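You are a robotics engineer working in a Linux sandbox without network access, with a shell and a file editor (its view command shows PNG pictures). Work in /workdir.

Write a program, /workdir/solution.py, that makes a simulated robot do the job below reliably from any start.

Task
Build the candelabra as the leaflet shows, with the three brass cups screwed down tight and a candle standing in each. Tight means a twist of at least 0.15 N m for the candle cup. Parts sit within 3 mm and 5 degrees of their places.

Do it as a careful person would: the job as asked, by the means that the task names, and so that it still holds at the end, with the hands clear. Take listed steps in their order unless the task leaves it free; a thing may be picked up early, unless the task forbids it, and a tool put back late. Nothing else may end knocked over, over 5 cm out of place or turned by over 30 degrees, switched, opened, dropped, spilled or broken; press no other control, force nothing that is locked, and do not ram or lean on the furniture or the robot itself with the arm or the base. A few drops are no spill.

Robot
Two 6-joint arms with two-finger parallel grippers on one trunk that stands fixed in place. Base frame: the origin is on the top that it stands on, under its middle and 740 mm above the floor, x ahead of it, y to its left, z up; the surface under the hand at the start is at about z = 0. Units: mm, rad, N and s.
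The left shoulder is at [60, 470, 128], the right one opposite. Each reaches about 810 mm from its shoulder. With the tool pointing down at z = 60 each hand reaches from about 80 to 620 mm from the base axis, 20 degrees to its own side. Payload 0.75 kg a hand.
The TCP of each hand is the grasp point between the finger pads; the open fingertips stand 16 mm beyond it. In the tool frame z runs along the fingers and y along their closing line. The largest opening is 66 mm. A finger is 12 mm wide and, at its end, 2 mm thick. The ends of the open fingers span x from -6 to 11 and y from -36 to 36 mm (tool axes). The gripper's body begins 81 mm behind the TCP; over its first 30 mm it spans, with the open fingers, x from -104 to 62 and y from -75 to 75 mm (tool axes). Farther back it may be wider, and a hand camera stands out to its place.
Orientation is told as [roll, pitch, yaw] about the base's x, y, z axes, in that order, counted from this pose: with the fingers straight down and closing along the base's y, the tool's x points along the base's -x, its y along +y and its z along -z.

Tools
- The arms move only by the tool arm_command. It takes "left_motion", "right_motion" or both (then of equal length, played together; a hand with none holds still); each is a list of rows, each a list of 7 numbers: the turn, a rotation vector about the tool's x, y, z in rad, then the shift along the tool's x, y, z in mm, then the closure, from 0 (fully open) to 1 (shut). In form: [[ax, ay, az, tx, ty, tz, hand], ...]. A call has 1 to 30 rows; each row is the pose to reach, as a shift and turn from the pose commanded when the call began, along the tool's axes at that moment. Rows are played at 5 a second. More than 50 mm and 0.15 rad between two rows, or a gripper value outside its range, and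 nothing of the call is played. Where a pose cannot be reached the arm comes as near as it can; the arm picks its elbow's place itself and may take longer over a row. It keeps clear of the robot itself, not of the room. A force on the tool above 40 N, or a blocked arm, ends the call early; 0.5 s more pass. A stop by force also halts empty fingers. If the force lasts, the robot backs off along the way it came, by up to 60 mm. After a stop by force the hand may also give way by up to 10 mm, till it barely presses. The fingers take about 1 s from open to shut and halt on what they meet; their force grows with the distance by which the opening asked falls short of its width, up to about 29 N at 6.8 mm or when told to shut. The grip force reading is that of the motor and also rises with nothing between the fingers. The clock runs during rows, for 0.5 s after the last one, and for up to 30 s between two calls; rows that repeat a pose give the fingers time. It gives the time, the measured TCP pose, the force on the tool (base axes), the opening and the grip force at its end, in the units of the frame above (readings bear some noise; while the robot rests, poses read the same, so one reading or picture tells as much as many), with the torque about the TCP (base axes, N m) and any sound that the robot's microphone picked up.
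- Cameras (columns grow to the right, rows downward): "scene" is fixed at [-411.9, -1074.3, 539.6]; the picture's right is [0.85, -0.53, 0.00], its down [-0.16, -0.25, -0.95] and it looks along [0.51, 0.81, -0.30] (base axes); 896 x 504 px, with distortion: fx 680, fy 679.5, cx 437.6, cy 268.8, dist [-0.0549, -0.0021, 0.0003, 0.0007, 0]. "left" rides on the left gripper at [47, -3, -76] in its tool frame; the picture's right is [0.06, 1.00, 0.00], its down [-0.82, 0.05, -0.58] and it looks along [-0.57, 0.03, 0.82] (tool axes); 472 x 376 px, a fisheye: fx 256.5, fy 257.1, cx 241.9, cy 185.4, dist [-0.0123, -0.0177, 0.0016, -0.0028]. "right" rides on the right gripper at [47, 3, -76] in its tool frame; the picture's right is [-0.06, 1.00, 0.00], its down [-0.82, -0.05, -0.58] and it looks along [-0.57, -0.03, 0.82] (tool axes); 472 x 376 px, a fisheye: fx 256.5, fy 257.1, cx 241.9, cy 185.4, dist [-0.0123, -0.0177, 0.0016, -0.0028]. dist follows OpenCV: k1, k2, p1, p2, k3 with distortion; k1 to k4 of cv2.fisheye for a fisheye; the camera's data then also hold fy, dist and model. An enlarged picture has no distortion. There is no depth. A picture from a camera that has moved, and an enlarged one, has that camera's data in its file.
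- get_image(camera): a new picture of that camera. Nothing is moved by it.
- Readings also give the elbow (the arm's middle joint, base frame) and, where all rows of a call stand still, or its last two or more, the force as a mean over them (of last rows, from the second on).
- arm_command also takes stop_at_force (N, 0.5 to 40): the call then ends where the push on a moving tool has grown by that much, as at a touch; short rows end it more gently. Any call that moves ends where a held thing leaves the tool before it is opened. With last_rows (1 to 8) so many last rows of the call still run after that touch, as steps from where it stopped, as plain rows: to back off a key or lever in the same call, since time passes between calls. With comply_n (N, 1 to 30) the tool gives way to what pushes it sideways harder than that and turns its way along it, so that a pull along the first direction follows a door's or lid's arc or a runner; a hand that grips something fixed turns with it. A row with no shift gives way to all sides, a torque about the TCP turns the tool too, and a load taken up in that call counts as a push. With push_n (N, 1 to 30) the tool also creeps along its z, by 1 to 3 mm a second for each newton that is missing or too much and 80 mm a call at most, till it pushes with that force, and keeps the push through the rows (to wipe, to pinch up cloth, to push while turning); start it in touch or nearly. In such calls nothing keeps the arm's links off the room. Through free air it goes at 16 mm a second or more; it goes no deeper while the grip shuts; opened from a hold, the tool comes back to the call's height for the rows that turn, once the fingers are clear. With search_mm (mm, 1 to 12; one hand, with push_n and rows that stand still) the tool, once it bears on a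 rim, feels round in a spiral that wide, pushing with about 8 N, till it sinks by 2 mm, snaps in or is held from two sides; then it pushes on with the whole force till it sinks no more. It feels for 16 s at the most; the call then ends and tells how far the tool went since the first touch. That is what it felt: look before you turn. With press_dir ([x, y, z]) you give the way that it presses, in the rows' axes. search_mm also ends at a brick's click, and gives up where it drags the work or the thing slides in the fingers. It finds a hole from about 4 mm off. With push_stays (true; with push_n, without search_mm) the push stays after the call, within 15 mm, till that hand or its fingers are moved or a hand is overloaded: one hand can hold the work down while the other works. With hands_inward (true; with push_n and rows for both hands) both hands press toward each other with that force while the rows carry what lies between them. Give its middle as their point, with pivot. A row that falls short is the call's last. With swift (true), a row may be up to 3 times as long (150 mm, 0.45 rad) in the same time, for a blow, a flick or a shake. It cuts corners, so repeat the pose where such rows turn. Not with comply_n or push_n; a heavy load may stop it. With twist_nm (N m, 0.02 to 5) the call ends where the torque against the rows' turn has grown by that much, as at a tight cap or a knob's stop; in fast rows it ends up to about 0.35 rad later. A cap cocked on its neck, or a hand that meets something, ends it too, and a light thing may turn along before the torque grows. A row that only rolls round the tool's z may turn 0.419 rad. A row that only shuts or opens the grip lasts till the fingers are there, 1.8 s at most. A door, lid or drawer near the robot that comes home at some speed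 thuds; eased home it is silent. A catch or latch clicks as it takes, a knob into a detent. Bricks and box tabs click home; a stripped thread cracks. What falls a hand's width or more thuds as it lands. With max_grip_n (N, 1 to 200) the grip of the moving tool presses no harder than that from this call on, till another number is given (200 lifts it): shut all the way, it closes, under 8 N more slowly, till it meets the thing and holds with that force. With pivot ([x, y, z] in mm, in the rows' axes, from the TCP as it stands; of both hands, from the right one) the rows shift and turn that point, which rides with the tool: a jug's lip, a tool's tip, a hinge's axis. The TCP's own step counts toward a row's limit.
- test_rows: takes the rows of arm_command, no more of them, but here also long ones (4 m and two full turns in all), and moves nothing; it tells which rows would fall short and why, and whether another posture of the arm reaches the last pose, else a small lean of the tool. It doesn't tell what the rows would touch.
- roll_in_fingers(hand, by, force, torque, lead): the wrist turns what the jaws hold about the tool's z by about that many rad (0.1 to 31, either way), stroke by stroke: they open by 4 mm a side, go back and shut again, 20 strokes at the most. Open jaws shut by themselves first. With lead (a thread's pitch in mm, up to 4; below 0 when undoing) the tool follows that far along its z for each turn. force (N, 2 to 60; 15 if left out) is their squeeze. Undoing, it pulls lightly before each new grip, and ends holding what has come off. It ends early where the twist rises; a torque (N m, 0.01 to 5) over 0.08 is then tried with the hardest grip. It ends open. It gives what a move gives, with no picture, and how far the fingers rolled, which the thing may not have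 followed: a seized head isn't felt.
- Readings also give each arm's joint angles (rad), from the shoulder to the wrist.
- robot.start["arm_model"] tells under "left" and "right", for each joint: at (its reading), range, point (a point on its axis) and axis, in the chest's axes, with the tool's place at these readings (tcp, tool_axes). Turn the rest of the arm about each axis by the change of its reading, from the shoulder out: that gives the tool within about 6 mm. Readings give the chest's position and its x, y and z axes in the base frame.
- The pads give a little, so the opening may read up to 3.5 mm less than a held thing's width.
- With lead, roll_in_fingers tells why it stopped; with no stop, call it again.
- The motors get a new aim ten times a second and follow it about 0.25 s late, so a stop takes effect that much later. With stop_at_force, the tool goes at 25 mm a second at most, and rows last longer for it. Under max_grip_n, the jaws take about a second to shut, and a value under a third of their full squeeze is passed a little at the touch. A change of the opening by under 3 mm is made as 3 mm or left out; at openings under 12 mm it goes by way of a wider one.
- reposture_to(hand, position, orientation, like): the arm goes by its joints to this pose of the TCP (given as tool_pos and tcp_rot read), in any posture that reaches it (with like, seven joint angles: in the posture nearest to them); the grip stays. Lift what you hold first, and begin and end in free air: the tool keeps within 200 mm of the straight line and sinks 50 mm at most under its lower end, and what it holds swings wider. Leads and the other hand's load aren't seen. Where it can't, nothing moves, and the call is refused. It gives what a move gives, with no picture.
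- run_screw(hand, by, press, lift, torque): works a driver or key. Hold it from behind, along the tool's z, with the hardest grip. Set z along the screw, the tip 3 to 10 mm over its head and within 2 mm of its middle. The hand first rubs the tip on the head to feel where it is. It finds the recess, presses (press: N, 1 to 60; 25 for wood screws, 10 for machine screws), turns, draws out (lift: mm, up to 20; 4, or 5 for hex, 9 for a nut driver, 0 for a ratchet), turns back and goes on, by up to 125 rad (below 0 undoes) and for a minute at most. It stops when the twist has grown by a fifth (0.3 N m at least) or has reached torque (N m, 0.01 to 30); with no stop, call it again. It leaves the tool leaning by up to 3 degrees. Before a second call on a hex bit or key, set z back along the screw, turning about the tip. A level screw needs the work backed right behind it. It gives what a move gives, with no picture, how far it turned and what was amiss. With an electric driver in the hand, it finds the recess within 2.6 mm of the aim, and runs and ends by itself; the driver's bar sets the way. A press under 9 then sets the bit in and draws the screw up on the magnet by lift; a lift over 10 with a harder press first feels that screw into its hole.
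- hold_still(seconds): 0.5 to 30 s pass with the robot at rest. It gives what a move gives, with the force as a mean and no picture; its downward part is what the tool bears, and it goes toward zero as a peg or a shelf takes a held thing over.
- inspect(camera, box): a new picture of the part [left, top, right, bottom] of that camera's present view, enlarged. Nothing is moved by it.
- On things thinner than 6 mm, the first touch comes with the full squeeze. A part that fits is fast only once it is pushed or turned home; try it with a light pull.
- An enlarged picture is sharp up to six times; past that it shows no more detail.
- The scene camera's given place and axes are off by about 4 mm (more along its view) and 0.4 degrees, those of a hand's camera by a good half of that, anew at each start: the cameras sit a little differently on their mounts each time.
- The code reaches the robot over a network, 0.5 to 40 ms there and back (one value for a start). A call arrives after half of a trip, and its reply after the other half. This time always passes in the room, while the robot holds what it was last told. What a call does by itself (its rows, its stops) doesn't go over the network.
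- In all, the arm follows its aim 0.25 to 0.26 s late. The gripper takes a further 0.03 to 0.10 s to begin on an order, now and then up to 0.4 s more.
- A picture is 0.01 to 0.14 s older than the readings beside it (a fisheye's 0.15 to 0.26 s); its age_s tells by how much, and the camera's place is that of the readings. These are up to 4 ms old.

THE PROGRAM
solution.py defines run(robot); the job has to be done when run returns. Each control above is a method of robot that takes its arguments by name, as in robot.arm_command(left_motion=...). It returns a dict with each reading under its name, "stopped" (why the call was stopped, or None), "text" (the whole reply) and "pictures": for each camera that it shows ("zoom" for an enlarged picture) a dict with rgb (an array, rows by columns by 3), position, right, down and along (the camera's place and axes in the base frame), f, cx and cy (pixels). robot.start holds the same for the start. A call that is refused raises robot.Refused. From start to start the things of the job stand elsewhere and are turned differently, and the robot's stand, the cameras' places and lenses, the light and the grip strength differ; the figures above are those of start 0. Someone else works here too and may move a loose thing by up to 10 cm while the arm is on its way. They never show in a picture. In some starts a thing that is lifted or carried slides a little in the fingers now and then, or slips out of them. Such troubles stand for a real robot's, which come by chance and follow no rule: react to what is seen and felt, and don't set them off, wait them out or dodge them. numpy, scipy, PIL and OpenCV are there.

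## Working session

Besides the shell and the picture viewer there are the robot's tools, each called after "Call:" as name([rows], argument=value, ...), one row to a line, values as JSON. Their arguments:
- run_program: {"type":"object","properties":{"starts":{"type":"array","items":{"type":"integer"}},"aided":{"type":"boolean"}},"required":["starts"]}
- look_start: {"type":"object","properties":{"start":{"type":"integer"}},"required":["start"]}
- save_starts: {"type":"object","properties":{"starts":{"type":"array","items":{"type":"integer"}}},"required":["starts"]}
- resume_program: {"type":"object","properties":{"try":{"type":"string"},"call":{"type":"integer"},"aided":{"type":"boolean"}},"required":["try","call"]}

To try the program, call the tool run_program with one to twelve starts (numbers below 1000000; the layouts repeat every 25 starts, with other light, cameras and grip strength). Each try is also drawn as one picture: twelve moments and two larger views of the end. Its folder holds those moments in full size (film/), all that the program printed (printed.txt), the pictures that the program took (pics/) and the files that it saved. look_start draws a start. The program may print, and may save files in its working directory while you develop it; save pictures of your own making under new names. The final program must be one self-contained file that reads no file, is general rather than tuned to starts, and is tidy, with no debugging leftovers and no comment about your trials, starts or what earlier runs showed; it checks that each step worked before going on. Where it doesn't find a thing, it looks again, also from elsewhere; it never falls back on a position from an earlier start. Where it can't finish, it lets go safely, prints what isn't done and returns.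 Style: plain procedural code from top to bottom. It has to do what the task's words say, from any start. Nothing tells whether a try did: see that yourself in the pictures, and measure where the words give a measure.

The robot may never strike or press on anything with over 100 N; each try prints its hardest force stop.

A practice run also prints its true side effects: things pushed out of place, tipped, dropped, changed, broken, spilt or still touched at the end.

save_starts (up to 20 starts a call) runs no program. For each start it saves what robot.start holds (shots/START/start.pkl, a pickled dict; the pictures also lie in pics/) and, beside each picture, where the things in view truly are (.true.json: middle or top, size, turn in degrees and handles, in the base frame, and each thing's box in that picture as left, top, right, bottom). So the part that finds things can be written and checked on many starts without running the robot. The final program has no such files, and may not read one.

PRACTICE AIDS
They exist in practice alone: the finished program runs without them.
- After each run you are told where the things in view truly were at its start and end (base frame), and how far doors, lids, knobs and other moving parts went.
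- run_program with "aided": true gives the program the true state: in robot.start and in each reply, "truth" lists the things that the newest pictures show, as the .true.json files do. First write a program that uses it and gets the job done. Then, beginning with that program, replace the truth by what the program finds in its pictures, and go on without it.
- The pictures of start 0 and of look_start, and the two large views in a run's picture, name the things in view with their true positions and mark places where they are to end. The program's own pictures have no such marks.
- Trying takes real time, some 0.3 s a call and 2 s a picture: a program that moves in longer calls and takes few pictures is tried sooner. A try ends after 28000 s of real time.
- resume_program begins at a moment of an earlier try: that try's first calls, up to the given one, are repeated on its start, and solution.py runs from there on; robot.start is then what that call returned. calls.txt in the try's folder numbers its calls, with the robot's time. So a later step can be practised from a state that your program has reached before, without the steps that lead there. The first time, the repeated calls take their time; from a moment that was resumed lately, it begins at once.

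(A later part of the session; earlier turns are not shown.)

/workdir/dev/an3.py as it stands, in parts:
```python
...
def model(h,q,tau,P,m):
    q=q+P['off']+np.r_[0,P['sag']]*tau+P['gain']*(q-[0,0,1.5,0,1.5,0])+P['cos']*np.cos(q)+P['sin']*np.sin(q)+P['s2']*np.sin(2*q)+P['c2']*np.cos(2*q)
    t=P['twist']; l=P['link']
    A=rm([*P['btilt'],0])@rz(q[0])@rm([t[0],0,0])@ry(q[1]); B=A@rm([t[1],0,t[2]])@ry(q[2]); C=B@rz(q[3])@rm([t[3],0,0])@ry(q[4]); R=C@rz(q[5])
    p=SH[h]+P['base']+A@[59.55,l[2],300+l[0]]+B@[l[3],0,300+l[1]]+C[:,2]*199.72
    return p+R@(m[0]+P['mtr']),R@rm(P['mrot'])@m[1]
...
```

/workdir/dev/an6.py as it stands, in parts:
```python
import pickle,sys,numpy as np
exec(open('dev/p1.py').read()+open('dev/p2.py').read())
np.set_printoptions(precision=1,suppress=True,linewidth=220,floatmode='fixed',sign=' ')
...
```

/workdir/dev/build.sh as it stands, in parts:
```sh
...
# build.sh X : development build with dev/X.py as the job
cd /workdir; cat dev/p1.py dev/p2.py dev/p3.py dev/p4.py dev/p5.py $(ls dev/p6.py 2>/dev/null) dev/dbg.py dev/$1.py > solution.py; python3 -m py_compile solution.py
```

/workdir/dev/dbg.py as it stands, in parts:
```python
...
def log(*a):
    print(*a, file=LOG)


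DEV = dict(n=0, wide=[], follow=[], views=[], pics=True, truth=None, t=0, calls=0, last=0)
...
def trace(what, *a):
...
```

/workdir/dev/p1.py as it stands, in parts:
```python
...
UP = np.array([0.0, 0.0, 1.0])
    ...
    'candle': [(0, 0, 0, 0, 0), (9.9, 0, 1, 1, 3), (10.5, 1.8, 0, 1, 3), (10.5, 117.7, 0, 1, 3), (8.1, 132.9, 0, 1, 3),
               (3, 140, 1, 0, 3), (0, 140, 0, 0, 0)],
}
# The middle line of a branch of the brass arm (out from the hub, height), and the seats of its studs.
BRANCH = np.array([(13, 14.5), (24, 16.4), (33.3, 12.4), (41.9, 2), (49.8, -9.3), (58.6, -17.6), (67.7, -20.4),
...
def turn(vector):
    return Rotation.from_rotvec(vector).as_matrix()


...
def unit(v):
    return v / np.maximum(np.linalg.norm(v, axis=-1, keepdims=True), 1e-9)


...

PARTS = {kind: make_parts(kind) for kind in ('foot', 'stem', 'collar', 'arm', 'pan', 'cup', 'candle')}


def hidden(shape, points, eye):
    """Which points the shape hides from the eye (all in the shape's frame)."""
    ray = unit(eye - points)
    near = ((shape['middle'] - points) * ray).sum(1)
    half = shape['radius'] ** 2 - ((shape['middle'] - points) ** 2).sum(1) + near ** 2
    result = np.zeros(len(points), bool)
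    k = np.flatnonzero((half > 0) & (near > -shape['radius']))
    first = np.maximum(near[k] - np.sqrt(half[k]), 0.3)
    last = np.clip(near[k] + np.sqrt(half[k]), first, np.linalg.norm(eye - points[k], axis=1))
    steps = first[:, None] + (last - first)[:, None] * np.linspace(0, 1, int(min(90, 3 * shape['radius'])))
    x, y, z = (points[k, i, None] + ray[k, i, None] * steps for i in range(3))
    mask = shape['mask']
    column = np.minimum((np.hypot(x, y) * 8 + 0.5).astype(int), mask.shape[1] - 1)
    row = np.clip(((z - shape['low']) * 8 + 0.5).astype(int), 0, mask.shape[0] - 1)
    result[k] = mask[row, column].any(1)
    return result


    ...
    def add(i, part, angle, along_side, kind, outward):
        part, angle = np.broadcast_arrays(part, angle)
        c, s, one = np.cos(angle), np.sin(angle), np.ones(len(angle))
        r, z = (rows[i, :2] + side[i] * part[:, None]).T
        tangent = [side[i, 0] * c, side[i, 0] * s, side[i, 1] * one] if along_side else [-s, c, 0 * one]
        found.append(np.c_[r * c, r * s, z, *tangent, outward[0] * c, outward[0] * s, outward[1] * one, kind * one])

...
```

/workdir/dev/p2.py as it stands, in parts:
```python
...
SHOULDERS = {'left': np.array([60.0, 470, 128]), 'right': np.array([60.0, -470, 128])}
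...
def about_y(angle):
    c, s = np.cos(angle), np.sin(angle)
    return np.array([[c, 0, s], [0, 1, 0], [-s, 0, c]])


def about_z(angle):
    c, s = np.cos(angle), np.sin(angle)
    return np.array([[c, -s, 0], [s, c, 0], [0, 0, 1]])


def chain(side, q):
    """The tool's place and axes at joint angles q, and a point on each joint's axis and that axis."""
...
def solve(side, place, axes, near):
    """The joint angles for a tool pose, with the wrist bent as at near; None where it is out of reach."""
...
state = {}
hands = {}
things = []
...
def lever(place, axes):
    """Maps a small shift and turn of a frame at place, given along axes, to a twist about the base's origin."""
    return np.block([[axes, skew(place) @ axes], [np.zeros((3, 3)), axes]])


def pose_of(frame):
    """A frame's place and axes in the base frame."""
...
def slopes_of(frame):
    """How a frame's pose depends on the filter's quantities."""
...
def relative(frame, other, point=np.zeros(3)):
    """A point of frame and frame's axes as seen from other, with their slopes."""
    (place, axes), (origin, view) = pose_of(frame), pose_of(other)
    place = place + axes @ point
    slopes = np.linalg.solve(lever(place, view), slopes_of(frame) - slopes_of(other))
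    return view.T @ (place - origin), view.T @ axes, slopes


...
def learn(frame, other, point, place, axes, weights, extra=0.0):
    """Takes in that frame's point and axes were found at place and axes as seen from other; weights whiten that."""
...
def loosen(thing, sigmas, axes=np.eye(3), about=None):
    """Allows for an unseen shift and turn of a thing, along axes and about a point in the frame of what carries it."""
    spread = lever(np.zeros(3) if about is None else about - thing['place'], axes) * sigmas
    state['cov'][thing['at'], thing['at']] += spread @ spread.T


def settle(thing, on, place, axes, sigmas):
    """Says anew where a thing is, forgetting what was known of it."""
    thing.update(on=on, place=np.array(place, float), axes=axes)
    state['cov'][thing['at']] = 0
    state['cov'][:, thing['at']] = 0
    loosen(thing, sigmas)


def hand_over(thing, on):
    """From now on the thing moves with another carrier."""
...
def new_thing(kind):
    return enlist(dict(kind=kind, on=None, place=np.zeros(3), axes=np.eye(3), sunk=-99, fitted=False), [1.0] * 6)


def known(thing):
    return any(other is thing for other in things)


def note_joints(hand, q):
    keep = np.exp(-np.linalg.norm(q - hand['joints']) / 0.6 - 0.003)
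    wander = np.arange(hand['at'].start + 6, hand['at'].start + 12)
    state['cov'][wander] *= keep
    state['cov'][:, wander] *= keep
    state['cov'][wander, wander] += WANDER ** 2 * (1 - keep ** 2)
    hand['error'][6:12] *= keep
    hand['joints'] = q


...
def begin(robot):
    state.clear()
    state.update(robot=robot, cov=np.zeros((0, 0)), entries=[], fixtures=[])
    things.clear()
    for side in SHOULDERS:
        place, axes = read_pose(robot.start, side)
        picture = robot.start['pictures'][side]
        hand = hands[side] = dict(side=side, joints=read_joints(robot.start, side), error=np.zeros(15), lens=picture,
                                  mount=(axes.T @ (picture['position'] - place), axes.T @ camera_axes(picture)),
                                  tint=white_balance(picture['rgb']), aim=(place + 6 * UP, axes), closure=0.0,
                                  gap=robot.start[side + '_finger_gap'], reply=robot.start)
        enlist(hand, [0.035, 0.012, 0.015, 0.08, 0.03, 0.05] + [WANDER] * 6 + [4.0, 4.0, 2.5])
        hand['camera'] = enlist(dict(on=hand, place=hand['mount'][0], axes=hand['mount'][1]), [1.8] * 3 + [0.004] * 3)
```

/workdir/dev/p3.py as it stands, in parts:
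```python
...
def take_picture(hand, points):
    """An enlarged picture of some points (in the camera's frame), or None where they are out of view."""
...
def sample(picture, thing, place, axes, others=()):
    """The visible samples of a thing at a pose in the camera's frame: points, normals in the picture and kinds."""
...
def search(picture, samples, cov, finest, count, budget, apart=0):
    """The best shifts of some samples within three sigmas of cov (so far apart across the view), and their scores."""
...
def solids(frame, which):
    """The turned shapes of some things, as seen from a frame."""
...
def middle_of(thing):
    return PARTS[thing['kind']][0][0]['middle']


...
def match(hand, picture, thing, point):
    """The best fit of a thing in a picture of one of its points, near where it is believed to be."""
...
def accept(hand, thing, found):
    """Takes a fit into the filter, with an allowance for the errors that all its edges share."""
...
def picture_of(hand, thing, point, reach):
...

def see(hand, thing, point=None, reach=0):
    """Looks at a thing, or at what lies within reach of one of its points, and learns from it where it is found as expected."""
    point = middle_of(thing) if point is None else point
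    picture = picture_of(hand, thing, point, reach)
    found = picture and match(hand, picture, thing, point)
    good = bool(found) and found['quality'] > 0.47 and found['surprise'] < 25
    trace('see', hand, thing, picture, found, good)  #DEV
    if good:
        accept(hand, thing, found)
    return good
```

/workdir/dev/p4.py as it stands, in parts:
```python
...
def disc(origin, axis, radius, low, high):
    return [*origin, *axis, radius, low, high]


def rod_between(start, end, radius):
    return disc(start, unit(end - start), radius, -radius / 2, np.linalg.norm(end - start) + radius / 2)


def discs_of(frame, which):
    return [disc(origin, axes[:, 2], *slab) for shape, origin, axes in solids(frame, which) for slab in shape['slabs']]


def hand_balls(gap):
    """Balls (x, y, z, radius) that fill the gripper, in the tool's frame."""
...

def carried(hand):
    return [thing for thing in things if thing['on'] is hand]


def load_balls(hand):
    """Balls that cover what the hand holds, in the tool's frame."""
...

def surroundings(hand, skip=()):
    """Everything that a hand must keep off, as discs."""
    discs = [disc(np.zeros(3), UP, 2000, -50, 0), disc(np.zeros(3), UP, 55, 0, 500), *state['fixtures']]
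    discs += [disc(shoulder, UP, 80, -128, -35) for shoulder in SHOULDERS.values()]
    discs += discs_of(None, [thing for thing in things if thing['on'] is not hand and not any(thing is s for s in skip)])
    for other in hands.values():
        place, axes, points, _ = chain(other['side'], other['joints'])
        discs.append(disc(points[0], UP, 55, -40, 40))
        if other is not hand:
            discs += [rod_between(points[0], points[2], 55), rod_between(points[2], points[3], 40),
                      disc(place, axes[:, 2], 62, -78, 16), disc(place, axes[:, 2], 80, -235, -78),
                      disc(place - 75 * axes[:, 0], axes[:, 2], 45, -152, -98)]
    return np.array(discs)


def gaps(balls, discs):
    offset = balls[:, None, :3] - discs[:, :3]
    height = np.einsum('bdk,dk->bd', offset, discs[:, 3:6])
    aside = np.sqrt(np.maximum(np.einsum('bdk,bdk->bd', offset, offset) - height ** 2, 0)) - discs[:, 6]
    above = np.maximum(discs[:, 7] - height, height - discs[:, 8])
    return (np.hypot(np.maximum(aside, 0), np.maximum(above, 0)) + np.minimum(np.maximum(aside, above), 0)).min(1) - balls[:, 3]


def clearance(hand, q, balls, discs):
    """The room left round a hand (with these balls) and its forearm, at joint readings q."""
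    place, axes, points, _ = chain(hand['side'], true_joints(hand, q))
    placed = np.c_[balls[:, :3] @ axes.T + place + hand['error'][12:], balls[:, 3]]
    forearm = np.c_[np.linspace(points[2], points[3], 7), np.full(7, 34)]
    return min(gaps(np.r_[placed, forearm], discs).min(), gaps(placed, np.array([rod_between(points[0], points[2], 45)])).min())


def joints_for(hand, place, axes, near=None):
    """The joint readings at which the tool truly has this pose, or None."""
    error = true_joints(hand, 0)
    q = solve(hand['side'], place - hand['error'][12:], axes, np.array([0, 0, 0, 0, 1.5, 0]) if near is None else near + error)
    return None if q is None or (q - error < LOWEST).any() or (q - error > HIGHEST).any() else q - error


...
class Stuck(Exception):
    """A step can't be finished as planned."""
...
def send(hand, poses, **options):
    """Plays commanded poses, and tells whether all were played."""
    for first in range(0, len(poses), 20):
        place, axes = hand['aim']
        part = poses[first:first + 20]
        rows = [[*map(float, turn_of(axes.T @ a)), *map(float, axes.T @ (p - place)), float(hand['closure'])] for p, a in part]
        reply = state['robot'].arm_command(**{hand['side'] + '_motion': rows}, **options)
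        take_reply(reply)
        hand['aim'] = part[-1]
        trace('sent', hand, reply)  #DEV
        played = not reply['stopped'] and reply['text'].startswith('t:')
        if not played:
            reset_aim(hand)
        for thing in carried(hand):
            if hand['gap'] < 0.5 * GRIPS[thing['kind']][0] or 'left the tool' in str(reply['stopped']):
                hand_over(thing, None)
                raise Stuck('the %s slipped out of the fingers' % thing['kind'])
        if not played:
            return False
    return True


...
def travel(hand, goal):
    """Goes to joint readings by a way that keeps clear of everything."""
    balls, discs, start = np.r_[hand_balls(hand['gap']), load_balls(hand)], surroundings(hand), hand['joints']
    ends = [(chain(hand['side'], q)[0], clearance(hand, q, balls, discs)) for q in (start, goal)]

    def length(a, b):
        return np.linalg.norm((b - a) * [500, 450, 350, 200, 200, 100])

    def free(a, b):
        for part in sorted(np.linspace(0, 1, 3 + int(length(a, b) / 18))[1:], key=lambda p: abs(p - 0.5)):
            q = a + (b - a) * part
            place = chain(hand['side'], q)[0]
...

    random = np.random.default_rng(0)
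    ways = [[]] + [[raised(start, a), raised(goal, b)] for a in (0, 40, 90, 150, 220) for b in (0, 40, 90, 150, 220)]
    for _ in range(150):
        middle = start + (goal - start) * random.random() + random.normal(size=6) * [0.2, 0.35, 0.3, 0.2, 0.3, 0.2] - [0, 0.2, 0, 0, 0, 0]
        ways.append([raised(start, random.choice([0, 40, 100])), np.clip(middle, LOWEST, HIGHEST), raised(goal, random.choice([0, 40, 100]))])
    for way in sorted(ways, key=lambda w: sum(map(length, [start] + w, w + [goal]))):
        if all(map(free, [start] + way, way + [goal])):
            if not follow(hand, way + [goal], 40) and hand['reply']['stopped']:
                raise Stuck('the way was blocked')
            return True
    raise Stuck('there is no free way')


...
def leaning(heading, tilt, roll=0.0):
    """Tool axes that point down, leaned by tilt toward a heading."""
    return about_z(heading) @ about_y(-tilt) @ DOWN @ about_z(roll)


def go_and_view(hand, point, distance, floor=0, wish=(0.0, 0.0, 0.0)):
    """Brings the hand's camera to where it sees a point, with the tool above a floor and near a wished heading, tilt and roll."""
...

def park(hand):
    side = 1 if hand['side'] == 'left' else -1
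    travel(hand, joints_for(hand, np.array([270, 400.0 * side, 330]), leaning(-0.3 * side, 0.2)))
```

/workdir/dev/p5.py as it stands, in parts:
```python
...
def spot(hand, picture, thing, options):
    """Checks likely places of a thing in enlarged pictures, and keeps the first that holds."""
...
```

Call:
run_program(starts=[30])

```text
start 30: the program ran to its end; ended at 13 s after 227 calls; force stops 0; side effects: none; picture: runs/026_start30/film.png
truly, at the start (base frame, mm): candelabra foot middle [242.0, 139.0, 83.0], turned -84.0 degrees; china stem middle [195.0, -200.0, 50.0], turned 180.0 degrees; brass collar middle [193.0, -282.0, 19.0], turned 178.0 degrees; brass arm middle [270.0, -260.0, 42.0], turned -90.0 degrees; drip pan middle [198.0, 485.0, 19.0], turned 180.0 degrees; dinner candle middle [365.0, -235.0, 78.0], turned 180.0 degrees; drip pan middle [198.0, 400.0, 19.0], turned 180.0 degrees; dinner candle middle [365.0, -295.0, 78.0], turned 180.0 degrees; drip pan middle [198.0, 315.0, 19.0], turned 180.0 degrees; dinner candle middle [365.0, -355.0, 78.0], turned 180.0 degrees; candle cup middle [282.0, 485.0, 30.0], turned 180.0 degrees; candle cup middle [282.0, 400.0, 30.0], turned 180.0 degrees; candle cup middle [282.0, 315.0, 30.0], turned 180.0 degrees; leaflet middle [510.0, 407.0, 133.0], turned -91.0 degrees
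truly, at the end (base frame, mm): candelabra foot middle [242.0, 139.0, 83.0], turned -84.0 degrees; china stem middle [195.0, -200.0, 50.0], turned 180.0 degrees; brass collar middle [193.0, -282.0, 19.0], turned 178.0 degrees; brass arm middle [270.0, -260.0, 42.0], turned -90.0 degrees; drip pan middle [198.0, 485.0, 19.0], turned 180.0 degrees; dinner candle middle [365.0, -235.0, 78.0], turned 180.0 degrees; drip pan middle [198.0, 400.0, 19.0], turned 180.0 degrees; dinner candle middle [365.0, -295.0, 78.0], turned 180.0 degrees; drip pan middle [198.0, 315.0, 19.0], turned 180.0 degrees; dinner candle middle [365.0, -355.0, 78.0], turned 180.0 degrees; candle cup middle [282.0, 485.0, 30.0], turned 180.0 degrees; candle cup middle [282.0, 400.0, 30.0], turned 180.0 degrees; candle cup middle [282.0, 315.0, 30.0], turned 180.0 degrees; jar medallion middle [160.0, 700.0, 16.0], turned -90.0 degrees; leaflet middle [510.0, 407.0, 133.0], turned -91.0 degrees; leaflet middle [384.0, 850.0, 133.0], turned -90.0 degrees
```

```bash
cd /workdir; cut -c1-600 runs/026_start30/log.txt
```

```text
{'stopped': None, 'text': "left hand would fall short: row 2, 3 (row 2: the arm would meet the robot's body; short by 8.0 mm and 0.0 rad; no clear posture reaches the last pose from here)", 'left hand would fall short': "row 2, 3 (row 2: the arm would meet the robot's body; short by 8.0 mm and 0.0 rad; no clear posture reaches the last pose from here)", 'pictures': {}}
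170 0  X-39 X-22 X-25 X-24 X-23 X-18 X -8 X-11 X-12 X-22 X-25 X-25 X-22 X-30 X-39
170 -0.2  X-23 X-14 X-17 X-16 X-15 X -8 X 10 X  7 X -1 X-14 X-17 X-17 X-14 X-10 X-24
170 -0.4  X  4 X -2 X -8 X -7 X -6 X  4 X 18 X 23 X  9 X -3 X -8 X -7 X -5 X  6 X -2
185 0  X-31 X-10 X-17 X-15 X-15 X -4 X  7 X  4 X  2 X-12 X-17 X-16 X-14 X-18 X-39
185 -0.2  X-10 X  1 X -5 X -4 X -4 X  6 X 23 . 21 X 13 X -1 X -5 X -5 X -3 X  4 X-18
185 -0.4  X 17 X 13 X  7 X  8 X  9 X 18 X 32 . 36 X 23 X 12 X  7 X  8 X 10 X 20 X 12
{'stopped': None, 'text': 'every row is in reach', 'every row is in reach': '', 'pictures': {}}
198 0  X-21 X  3 X -4 X -2 X -3 X  8 X 13 . 13 X 15 X  1 X -4 X -3 X -2 X -7 X-30
198 -0.2  X  2 X 14 X  7 X  9 X  9 X 18 . 29 . 28 X 26 X 12 X  7 X  8 X  9 X 15 . -5
198 -0.4  . 29 X 26 X 20 X 21 X 21 X 30 . 44 . 45 . 36 X 25 X 20 X 20 X 22 X 32 . 24
215 0  . -6 X 20 X 13 X 15 X 14 X 24 . 22 . 20 X 27 X 18 X 13 X 14 X 15 X  8 .-13
215 -0.2  . 18 . 31 X 24 X 26 X 25 X 34 . 41 . 39 . 43 . 29 X 24 X 25 X 26 . 31 . 12
215 -0.4  . 45 . 43 . 37 . 38 . 38 . 47 . 60 . 58 . 53 . 42 . 37 . 37 . 39 . 48 . 41
230 0  .  8 . 34 X 27 X 28 X 29 X 38 . 34 . 31 . 38 . 33 X 27 X 27 X 29 . 22 .  2
230 -0.2  . 32 . 46 . 39 . 41 . 40 . 49 . 54 . 51 . 57 . 44 . 39 . 40 . 41 . 46 . 27
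230 -0.4  . 60 . 58 . 52 . 53 . 53 . 61 . 73 . 71 . 68 . 57 . 52 . 52 . 54 . 63 . 56
```

```bash
cd /workdir
python3 - <<'E'
import re,glob,numpy as np
for f in sorted(glob.glob('runs/02[2-5]_*/log.txt')):
    L=open(f).read().split('\n'); out=[]
    for l in L:
        m=re.search(r'see#(\d+) (\w) (\w+) (ok|NO) q([\d.]+) s(\d+).*mv\[([^\]]*)\]\[([^\]]*)\] d(\d+)',l)
        if m and int(m[9])<106 and m[3]!='foot':
            mv=np.array(m[7].split(),float); r=np.array(m[8].split(),float)
            if m[4]=='ok' and (np.linalg.norm(mv)>2.5 or np.linalg.norm(r)>3.5) and not (m[3]=='cup' and abs(mv[2])>2): out.append(f"#{m[1]}{m[3]}:{np.linalg.norm(mv):.0f}mm,{np.linalg.norm(r):.0f}d")
            elif m[4]=='NO': out.append(f"#{m[1]}{m[3]}:NO")
    e=[re.search(r'err\[([^\]]*)\]',l)[1] for l in L if ' l foot ok' in l][3]
    print(f.split('/')[1],'| left err',e,'|',' '.join(out)[:150])
E
grep "pan.*true\[2[47][07].0, \(294\|314\)" runs/025_start43/log.txt | cut -c1-30,100-190 | head -8
```

```text
022_start10 | left err 7.1 6.4 0.  | #101arm:1mm,7d
022_start4 | left err 2.6 6.1 0.  | 
023_start1 | left err -3.  5.  0. | 
023_start12 | left err -4.7 -2.2 -0.  | #230cup:3mm,0d #298candle:NO
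023_start4 | left err 8.7 4.7 0.  | #83arm:NO #84arm:1mm,8d #180cup:NO #181cup:NO #182cup:NO
023_start7 | left err -3.  -4.3  0.  | #106arm:NO #107arm:1mm,7d
024_start4 | left err 2.3 1.6 0.1 | 
025_start25 | left err  0.9 -0.8 -0.  | #85arm:0mm,5d
025_start27 | left err  3.1  1.9 -0.  | #77collar:0mm,4d #84arm:0mm,7d #152arm:3mm,2d
025_start30 | left err -4.3 -6.   0.1 | #86arm:0mm,7d
025_start31 | left err -5.7  0.8 -0.  | #99arm:NO #100arm:1mm,8d #113arm:NO #114arm:5mm,0d
025_start33 | left err  -9.3 -13.5   0.  | #85arm:NO #86arm:1mm,8d #134pan:NO #135pan:2mm,7d
025_start34 | left err  8.  -2.2  0.  | #113arm:0mm,8d
025_start36 | left err  3.7  6.1 -0.  | #85arm:NO #86arm:2mm,7d
025_start38 | left err -3.4 -2.6 -0.  | #83arm:NO #84arm:1mm,8d
025_start39 | left err  9.7 -4.7  0.  | #97arm:0mm,7d
025_start41 | left err  4.3  3.7 -0.  | 
025_start42 | left err -4.1  4.3 -0.  | #92arm:1mm,7d
025_start43 | left err -0.7 -1.3  0.  | #83collar:1mm,4d #148pan:5mm,1d #150pan:NO #151pan:3mm,6d
[34]  see#5 l pan ok q0.87 s0 0, 294.0, 19.0] tilt0 yaw-174.0
[34]  see#11 l pan NO q0.04 s1270.0, 294.0, 19.0] tilt0 yaw-174.0
[34]  see#12 l pan NO q0.04 s1270.0, 294.0, 19.0] tilt0 yaw-174.0
[41]  see#18 l pan ok q0.90 s0270.0, 294.0, 19.0] tilt0 yaw-174.0
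[49]  see#23 l pan ok q0.89 s0ue[270.0, 294.0, 19.0] tilt0 yaw-174.0
[57]  see#29 l pan ok q0.98 s0270.0, 294.0, 19.0] tilt0 yaw-174.0
[279]  see#117 l pan ok q0.92 e[270.0, 294.0, 19.0] tilt0 yaw-174.0
[281]  see#118 l pan NO q0.01 true[247.0, 314.0, 19.0] tilt0 yaw-174.0
```

```bash
cd /workdir; cp dev/p5.py dev/p5_old.py; cp dev/p6.py dev/p6_old.py; python3 - <<'E'
s=open('dev/p1.py').read()
s=s.replace("""               (3, 140, 1, 0, 3), (0, 140, 0, 0, 0)],
""","""               (3, 140, 1, 0, 3), (0, 140, 0, 0, 0)],
    'peg': [(0, 0, 0, 0, 0), (3, 0, 1, 1, 0), (3, 8, 0, 1, 0), (2.1, 10, 1, 0, 0), (0, 10, 0, 0, 0)],
""")
s=s.replace("'pan', 'cup', 'candle')}","'pan', 'cup', 'candle', 'peg')}")
s=s.replace('''def hidden(shape, points, eye):''','''def underside(kind, axes):
    """How high over its origin the lowest point of a thing with these axes lies."""
    heights = []
    for shape, offset, turned in PARTS[kind]:
        up = (axes @ turned)[2, 2]
        heights.append((axes @ offset)[2] + (shape['rows'][:, :2] @ [-np.sqrt(max(0, 1 - up ** 2)), up]).min())
    return min(heights)


def hidden(shape, points, eye):''')
open('dev/p1.py','w').write(s)

s=open('dev/p2.py').read()
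s=s.replace("sunk=-99, fitted=False)","sunk=-99, fitted=False, astray=False)")
s=s.replace("[0.035, 0.012, 0.015, 0.08, 0.03, 0.05]","[0.018, 0.012, 0.015, 0.08, 0.03, 0.05]")
s=s.replace('''def note_joints(hand, q):''','''def forget(thing):
    things[:] = [other for other in things if other is not thing]


def part_of(frame, whole):
    return frame is not None and (frame is whole or part_of(frame.get('on'), whole))


def note_joints(hand, q):''')
open('dev/p2.py','w').write(s)

s=open('dev/p3.py').read()
a=s.index("def see(")
s=s[:a]+'''def see(hand, thing, point=None, reach=0, learning=True):
    """Looks at a thing, or at what lies within reach of one of its points; gives how well it fits there, or 0."""
    point = middle_of(thing) if point is None else point
    picture = picture_of(hand, thing, point, reach)
    found = picture and match(hand, picture, thing, point)
    good = bool(found) and found['quality'] > 0.47 and found['surprise'] < 25
    trace('see', hand, thing, picture, found, good)  #DEV
    if good and learning:
        accept(hand, thing, found)
    return found['quality'] if good else 0
'''
open('dev/p3.py','w').write(s)

s=open('dev/p4.py').read()
s=s.replace('''def carried(hand):''','''# The robot's own guard keeps the gripper's rails and camera this far from the arm's base.
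GUARDED = np.array([(x, y, -92, 49) for x in (-16, 14) for y in (-62, 62)] + [(54, 0, -86, 22)], float)


def carried(hand):''')
s=s.replace('''    discs += [disc(shoulder, UP, 80, -128, -35) for shoulder in SHOULDERS.values()]
''','')
s=s.replace('''        discs.append(disc(points[0], UP, 55, -40, 40))
''','''        discs += base_discs(other)
''')
s=s.replace('''def surroundings(hand, skip=()):''','''def base_discs(hand):
    return [disc(SHOULDERS[hand['side']], UP, 80, -128, -35), disc(SHOULDERS[hand['side']], UP, 55, -40, 40)]


def surroundings(hand, skip=()):''')
s=s.replace('''    return min(gaps(np.r_[placed, forearm], discs).min(), gaps(placed, np.array([rod_between(points[0], points[2], 45)])).min())
''','''    read_place, read_axes = chain(hand['side'], q)[:2]
    guarded = np.c_[GUARDED[:, :3] @ read_axes.T + read_place, GUARDED[:, 3]]
    return min(gaps(np.r_[placed, forearm], discs).min(), gaps(placed, np.array([rod_between(points[0], points[2], 45)])).min(),
               gaps(guarded, np.array(base_discs(hand))).min())
''')
s=s.replace('''                hand_over(thing, None)
                raise''','''                hand_over(thing, None)
                thing['astray'] = True
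                raise''')
s=s.replace('''    balls, discs, start = np.r_[hand_balls(hand['gap']), load_balls(hand)], surroundings(hand), hand['joints']
''','''    if goal is None:
        raise Stuck('a pose is out of reach')
    balls, discs, start = np.r_[hand_balls(hand['gap']), load_balls(hand)], surroundings(hand), hand['joints']
''')
s=s.replace("way + [goal], 40)","way + [goal], 30 if carried(hand) else 40)")
s=s.replace('''def park(hand):
    side = 1 if hand['side'] == 'left' else -1
    travel(hand, joints_for(hand, np.array([270, 400.0 * side, 330]), leaning(-0.3 * side, 0.2)))
''','''def park(hand):
    side = np.sign(SHOULDERS[hand['side']][1])
    travel(hand, joints_for(hand, np.array([270, 400 * side, 330]), leaning(-0.3 * side, 0.2)))


def other_hand(hand):
    return hands['right' if hand['side'] == 'left' else 'left']
''')
open('dev/p4.py','w').write(s)
E
cat > dev/p5.py <<'E'


# ---------------------------------------------------------------- finding things

# How high a kind's underside lies while it waits, and what it rests on (radius, top over that underside).
RESTS = {'foot': (0, []), 'stem': (12, [(80, 0)]), 'collar': (12, [(60, 0)]), 'arm': (40, [(10, 0), (110, -28)]),
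         'pan': (12, [(65, 0)]), 'cup': (12, [(60, 0)]), 'candle': (8, [(36, 22)])}
# By how many quarter turns a kind may be tipped over after a fall.
TIPPED = {'foot': (0,), 'stem': (0, 1, 2), 'collar': (0, 1), 'arm': (1,), 'pan': (0, 2), 'cup': (0, 1, 2), 'candle': (0, 1)}
QUARTER = np.pi / 2


def point_of(frame, point):
    place, axes = pose_of(frame)
    return place + axes @ point


def quarters(thing):
    return round(np.arccos(np.clip(pose_of(thing)[1][2, 2], -1, 1)) / QUARTER)


def tipped(kind, heading, angle):
    """The axes of a thing whose top is tipped toward a heading; the brass arm lies flat."""
    return about_z(heading) @ about_y(angle) @ about_z(QUARTER * (kind == 'arm'))


def resting_poses(thing):
    """The ways in which a thing may rest: its axes and the height of its origin."""
    kind = thing['kind']
    poses = [(about_z(yaw), RESTS[kind][0]) for yaw in np.arange(14) * np.pi / 14] if kind == 'arm' else []
    if not thing['astray'] or kind == 'foot':
        return poses or [(thing['axes'] if kind == 'foot' else np.eye(3), RESTS[kind][0])]
    for count in TIPPED[kind]:
        headings = np.arange(0, 6.2, np.pi / (14 if kind in ('arm', 'candle') else 8)) if count == 1 else [0]
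        poses += [(axes, 6 - underside(kind, axes)) for axes in (tipped(kind, heading, count * QUARTER) for heading in headings)]
    return poses


def strangers(thing):
    return [other for other in things if not part_of(other, thing)]


def overlaps(thing):
    """Whether a thing's believed place is taken by another thing."""
    middle, others = point_of(thing, middle_of(thing)), strangers(thing)
    if any(other['kind'] == thing['kind'] and np.linalg.norm(point_of(other, middle_of(other)) - middle) < 32 for other in others):
        return True
    return bool(others) and gaps(np.array([[*middle, 6]]), np.array(discs_of(None, others)))[0] < 0


def covered(hand, picture, thing):
    """Whether known things would hide much of a thing from the camera."""
    place, axes, _ = relative(thing, hand['camera'])
    alone, behind = (len(sample(picture, thing, place, axes, others)[0]) for others in ((), solids(hand['camera'], strangers(thing))))
    return behind < 0.6 * alone


def candidates(hand, picture, thing, around):
    """Where in a picture a thing may rest, within 140 mm of a point: (score, place, axes), best first."""
    origin, view = pose_of(hand['camera'])
    spread = view.T @ np.diag([24, 24, 4]) ** 2 @ view
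    poses, found = resting_poses(thing), []
    for axes, height in poses:
        for offset in ((-70, -70), (-70, 70), (70, -70), (70, 70)):
            place = np.array([*np.add(around, offset) - (axes @ middle_of(thing))[:2], height])
            samples = sample(picture, thing, view.T @ (place - origin), view.T @ axes)
            if len(samples[0]) > 25:
                finest, count, budget = (3, 2, 2500) if thing['kind'] == 'arm' else (2, 3, 5000) if len(poses) > 2 or thing['kind'] == 'foot' else (1, 5, 9000)
                shifts, scores = search(picture, samples, spread, finest, count, budget, 12)
                found += [(score, place + view @ shift, axes) for shift, score in zip(shifts, scores)]
    return sorted(found, key=lambda option: -option[0])


def suppose(hand, thing, place, axes):
    """Takes a thing to be roughly where the hand's camera has just shown it."""
    settle(thing, None, place, axes, [1e-3] * 3 + [0.003, 0.003, 1e-3])
    tied = np.eye(len(state['cov']))
    tied[thing['at'].start + np.array([0, 1, 2, 5])] = np.linalg.solve(lever(place, np.eye(3)), slopes_of(hand['camera']))[[0, 1, 2, 5]]
    state['cov'] = tied @ state['cov'] @ tied.T
    loosen(thing, [3, 3, 8, 0, 0, 0], pose_of(hand['camera'])[1])
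    tilt = 0.1 * (thing['astray'] and thing['kind'] != 'foot')
    loosen(thing, [0, 0, 0, tilt, tilt, 0.12 * (thing['kind'] == 'arm' or quarters(thing) == 1)], about=place + axes @ middle_of(thing))


def rests_well(thing):
    """Tells whether a thing that was just seen lies as high as it should, and takes that height in."""
    kind, place, axes = thing['kind'], thing['place'], thing['axes']
    on_table = thing['astray'] and kind != 'foot' and (kind != 'arm' or quarters(thing) > 0)
    height, sigma = (6 - underside(kind, axes), 6) if on_table else (RESTS[kind][0], 0.3 if kind == 'foot' else 4)
    if abs(place[2] - height) > 6 + sigma + 3 * np.sqrt(state['cov'][thing['at'], thing['at']][2, 2]):
        return False
    learn(thing, None, np.zeros(3), np.array([*place[:2], height]), axes, np.eye(1, 6, 2) / sigma)
    return True


def spot(hand, picture, thing, options):
    """Checks likely poses of a thing in enlarged pictures and keeps the first that holds; after a fall, the best."""
    checked = [(0, np.full(3, np.inf), np.eye(3))]
    while options and options[0][0] > 0.3 and len(checked) < 7 and (thing['astray'] or not checked[-1][0]):
        score, place, axes = options.pop(0)
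        if any(np.linalg.norm(place - other) < 12 and np.trace(axes.T @ turned) > 2.8 for _, other, turned in checked):
            continue
        suppose(hand, thing, place, axes)
        if not overlaps(thing) and not covered(hand, picture, thing):
            trace('note', f'try {thing["kind"]} {score:.2f} at {place.round()} {axes[:, 2]}')  #DEV
            checked.append((see(hand, thing, learning=False), place, axes))
    quality, place, axes = max(checked, key=lambda check: check[0])
    if not quality:
        return False
    suppose(hand, thing, place, axes)
    return see(hand, thing) and not overlaps(thing) and not covered(hand, picture, thing) and rests_well(thing)


def wide_picture(hand, station):
    origin, view = pose_of(hand['camera'])
    ring = [np.array([*station, 30]) + about_z(angle)[:, 0] * 210 for angle in np.arange(0, 6.2, np.pi / 4)]
    return take_picture(hand, (np.array(ring) - origin) @ view)


def near(point, reach):
    return [thing for thing in things if thing['on'] is None and np.linalg.norm((pose_of(thing)[0] - point)[:2]) < reach]


def survey(hand, wanted, stations):
    """Looks from one station after another, and from either side in turn, until all wanted things are found."""
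    side = np.sign(SHOULDERS[hand['side']][1])
    for number, station in enumerate(stations):
        if all(map(known, wanted)):
            return
        if not go_and_view(hand, np.array([*station, 0.0]), 370, 290, (0.5 * side * (-1) ** number, -0.2, 0)):
            continue
        picture, options = wide_picture(hand, station), {}
        trace('wide', hand, picture, station)  #DEV
        for thing in wanted:
            if picture and not known(thing):
                thing['sunk'] = 30 if thing['kind'] == 'candle' and not thing['astray'] else -99
                if thing['kind'] not in options:
                    options[thing['kind']] = candidates(hand, picture, thing, station)
                if spot(hand, picture, thing, options[thing['kind']]):
                    things.append(thing)
    for thing in wanted:
        if not known(thing):
            raise Stuck('a %s was not found' % thing['kind'])


def around(point):
    """Stations from which to search round a point, the near ones first."""
    offsets = [(0, 0), (0, 0), (0, 130), (0, -130), (130, 0), (-130, 0), (130, 220), (130, -220), (-100, 220), (-100, -220), (0, 0)]
    return [np.add(point[:2], offset) for offset in offsets]


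def check_ends(hand, thing):
    """Looks closely at a thing that has fallen, and makes sure which end is its top."""
    middle = point_of(thing, middle_of(thing))
    go_and_view(hand, middle, 200, 60)
    level = unit(np.cross(UP, thing['axes'][:, 2 if quarters(thing) == 1 else 0]))
    flip = turn(np.pi * np.cross(level, thing['axes'][:, 2])) if quarters(thing) == 1 else turn(np.pi * level)
    poses = [(thing['place'], thing['axes']), (middle + flip @ (thing['place'] - middle), flip @ thing['axes'])]
    qualities = []
    for pose in poses[:1 if thing['kind'] in ('arm', 'collar', 'foot') else 2]:
        suppose(hand, thing, *pose)
        qualities.append(see(hand, thing, learning=False))
    suppose(hand, thing, *poses[np.argmax(qualities)])
    if not see(hand, thing):
        raise Stuck('the %s is not where it seemed to be' % thing['kind'])
    if thing['kind'] == 'collar' and quarters(thing) == 2:
        thing.update(place=point_of(thing, 2 * middle_of(thing)), axes=thing['axes'] @ about_y(np.pi))


def find_again(hand, thing):
    """Searches round the place where a thing was last believed to be."""
    place, axes = pose_of(thing)
    forget(thing)
    try:
        survey(hand, [thing], around(place)[:None if thing['astray'] else 4])
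    except Stuck:
        settle(thing, None, place, axes, [30, 30, 5, 0.01, 0.01, 0.1])
        raise
    if thing['astray']:
        check_ends(hand, thing)


def calibrate(hand, point, floor, wishes):
    """Looks at the things round a point from several postures, which shows how the arm differs from its readings."""
    for wish in wishes:
        if go_and_view(hand, point, 250, floor, wish):
            for thing in near(point, 140):
                see(hand, thing)


def note_rests(waiting):
    """Adds what the waiting things stand on to the obstacles."""
    for thing in waiting:
        state['fixtures'] += [disc(pose_of(thing)[0], UP, radius, -60, top) for radius, top in RESTS[thing['kind']][1]]


def note_leaflet(cups):
    """Keeps the hands off the leaflet, which leans back just behind the row of cups."""
    front, face = max(pose_of(cup)[0][0] for cup in cups) + 50, about_y(0.33)
    state['fixtures'] += [disc([front, y, 0] + face[:, 2] * 140, face[:, 0], 145, 0, 60) for y in range(250, 551, 75)]


def note_pegs(hand, thing, landings):
    """Looks for a tray's pegs where the fingertips are to land beside a thing, and tells whether there is a new one."""
    origin, view = pose_of(hand['camera'])
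    peg, count = dict(kind='peg', sunk=-99), len(state['fixtures'])
    for landing in landings:
        place = np.array([*landing[:2], pose_of(thing)[0][2]])
        picture = take_picture(hand, (place + UP * 5 + 24 * np.r_[np.eye(3), -np.eye(3)] - origin) @ view)
        samples = picture and sample(picture, peg, view.T @ (place - origin), view.T)
        if samples and len(samples[0]) > 15:
            for shift, score in zip(*search(picture, samples, view.T @ np.diag([4.5, 4.5, 0.5]) ** 2 @ view, 0.3, 3, 9000, 4)):
                found = place + view @ shift
                trace('peg', hand, thing, picture, found, score)  #DEV
                if score > 0.42 and gaps(np.array([[*found + UP * 8, 1]]), surroundings(hand))[0] > 0:
                    state['fixtures'].append(disc(found, UP, 7, 0, 11))
    return len(state['fixtures']) > count
E
```

```text
(no output)
```

```bash
cd /workdir; wc -l dev/p?.py; grep -c "underside" dev/p1.py; grep -c "def forget" dev/p2.py; grep -c "learning" dev/p3.py; grep -c "GUARDED" dev/p4.py; tail -5 dev/p5.py; grep -n "^def " dev/p6.py | tr '\n' ' ' | cut -c1-900
```

```text
  155 dev/p1.py
  220 dev/p2.py
  286 dev/p3.py
  295 dev/p4.py
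  217 dev/p5.py
  382 dev/p6.py
 1555 total
1
1
2
2
                found = place + view @ shift
                trace('peg', hand, thing, picture, found, score)  #DEV
                if score > 0.42 and gaps(np.array([[*found + UP * 8, 1]]), surroundings(hand))[0] > 0:
                    state['fixtures'].append(disc(found, UP, 7, 0, 11))
    return len(state['fixtures']) > count
11:def tool_for(hold, place, axes): 17:def hold_of(thing): 21:def open_gap(thing): 25:def best_placing(hand, thing, hold, places, spins): 45:def plan_grip(hand, thing, places, spins): 71:def home_in(hand, goal, tolerance, tries=6): 86:def allow_slip(thing, amount): 92:def allow_nudges(amount=1.0): 100:def find(hand, thing, point=None, reach=0): 114:def take(hand, thing, places, spins): 149:def back_off(hand): 154:def let_go(hand, thing, on): 160:def fetch(hand, thing, places, spins): 174:def bring_foot(hand, foot, spot): 187:def point_of(host, point): 192:def look_at_frame(hand): 199:def lower_onto(hand, thing, host, seat, tip, spins): 273:def seated(hand, thing, host, seat): 292:def twist(hand, count): 302:def roll(hand, angle, **options): 311:def run_down(hand, far_to_go): 321:def tighten(hand): 333:def screw_down(hand, cup, host, seat): 370:def fit_part(hand, thing, host, seat, tip, s
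```

```bash
cd /workdir && ls && ls dev && cat dev/build.sh && wc -l dev/*.py
```

```text
__pycache__
dev
pics
runs
shots
solution.py
start0
__pycache__
a.png
an1.pkl
an1.py
an2.py
an2_10.pkl
an2_10.png
an2_15.pkl
an2_15.png
an2_22.pkl
an2_22.png
an2_3.pkl
an2_3.png
an3.py
an4.py
an5.py
an6.py
an7.py
b.png
build.sh
dbg.py
exp1.py
exp2.py
exp3.py
exp4.py
exp5.py
geo.py
lib0.py
m0.png
m12.png
m18.png
m24.png
m6.png
mont.py
p1.py
p1_old.py
p2.py
p3.py
p4.py
p5.py
p5_old.py
p6.py
p6_old.py
plot.py
prof.pkl
prof.py
prof2.py
sum.sh
t1.py
tab.py
tab.txt
twide.py
vis0.py
x1.py
x2.py
x3.py
x4.py
x5.py
#!/bin/bash
# build.sh X : development build with dev/X.py as the job
cd /workdir; cat dev/p1.py dev/p2.py dev/p3.py dev/p4.py dev/p5.py $(ls dev/p6.py 2>/dev/null) dev/dbg.py dev/$1.py > solution.py; python3 -m py_compile solution.py
    21 dev/an1.py
    48 dev/an2.py
    47 dev/an3.py
    10 dev/an4.py
    28 dev/an5.py
    23 dev/an6.py
    20 dev/an7.py
   113 dev/dbg.py
    39 dev/exp1.py
    35 dev/exp2.py
    24 dev/exp3.py
    20 dev/exp4.py
    26 dev/exp5.py
    22 dev/geo.py
    83 dev/lib0.py
    14 dev/mont.py
   155 dev/p1.py
   150 dev/p1_old.py
   220 dev/p2.py
   286 dev/p3.py
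   295 dev/p4.py
   217 dev/p5.py
   126 dev/p5_old.py
   382 dev/p6.py
   382 dev/p6_old.py
    20 dev/plot.py
    96 dev/prof.py
    52 dev/prof2.py
    34 dev/t1.py
    13 dev/tab.py
    32 dev/twide.py
   132 dev/vis0.py
    67 dev/x1.py
    32 dev/x2.py
    31 dev/x3.py
    76 dev/x4.py
    24 dev/x5.py
  3395 total
```

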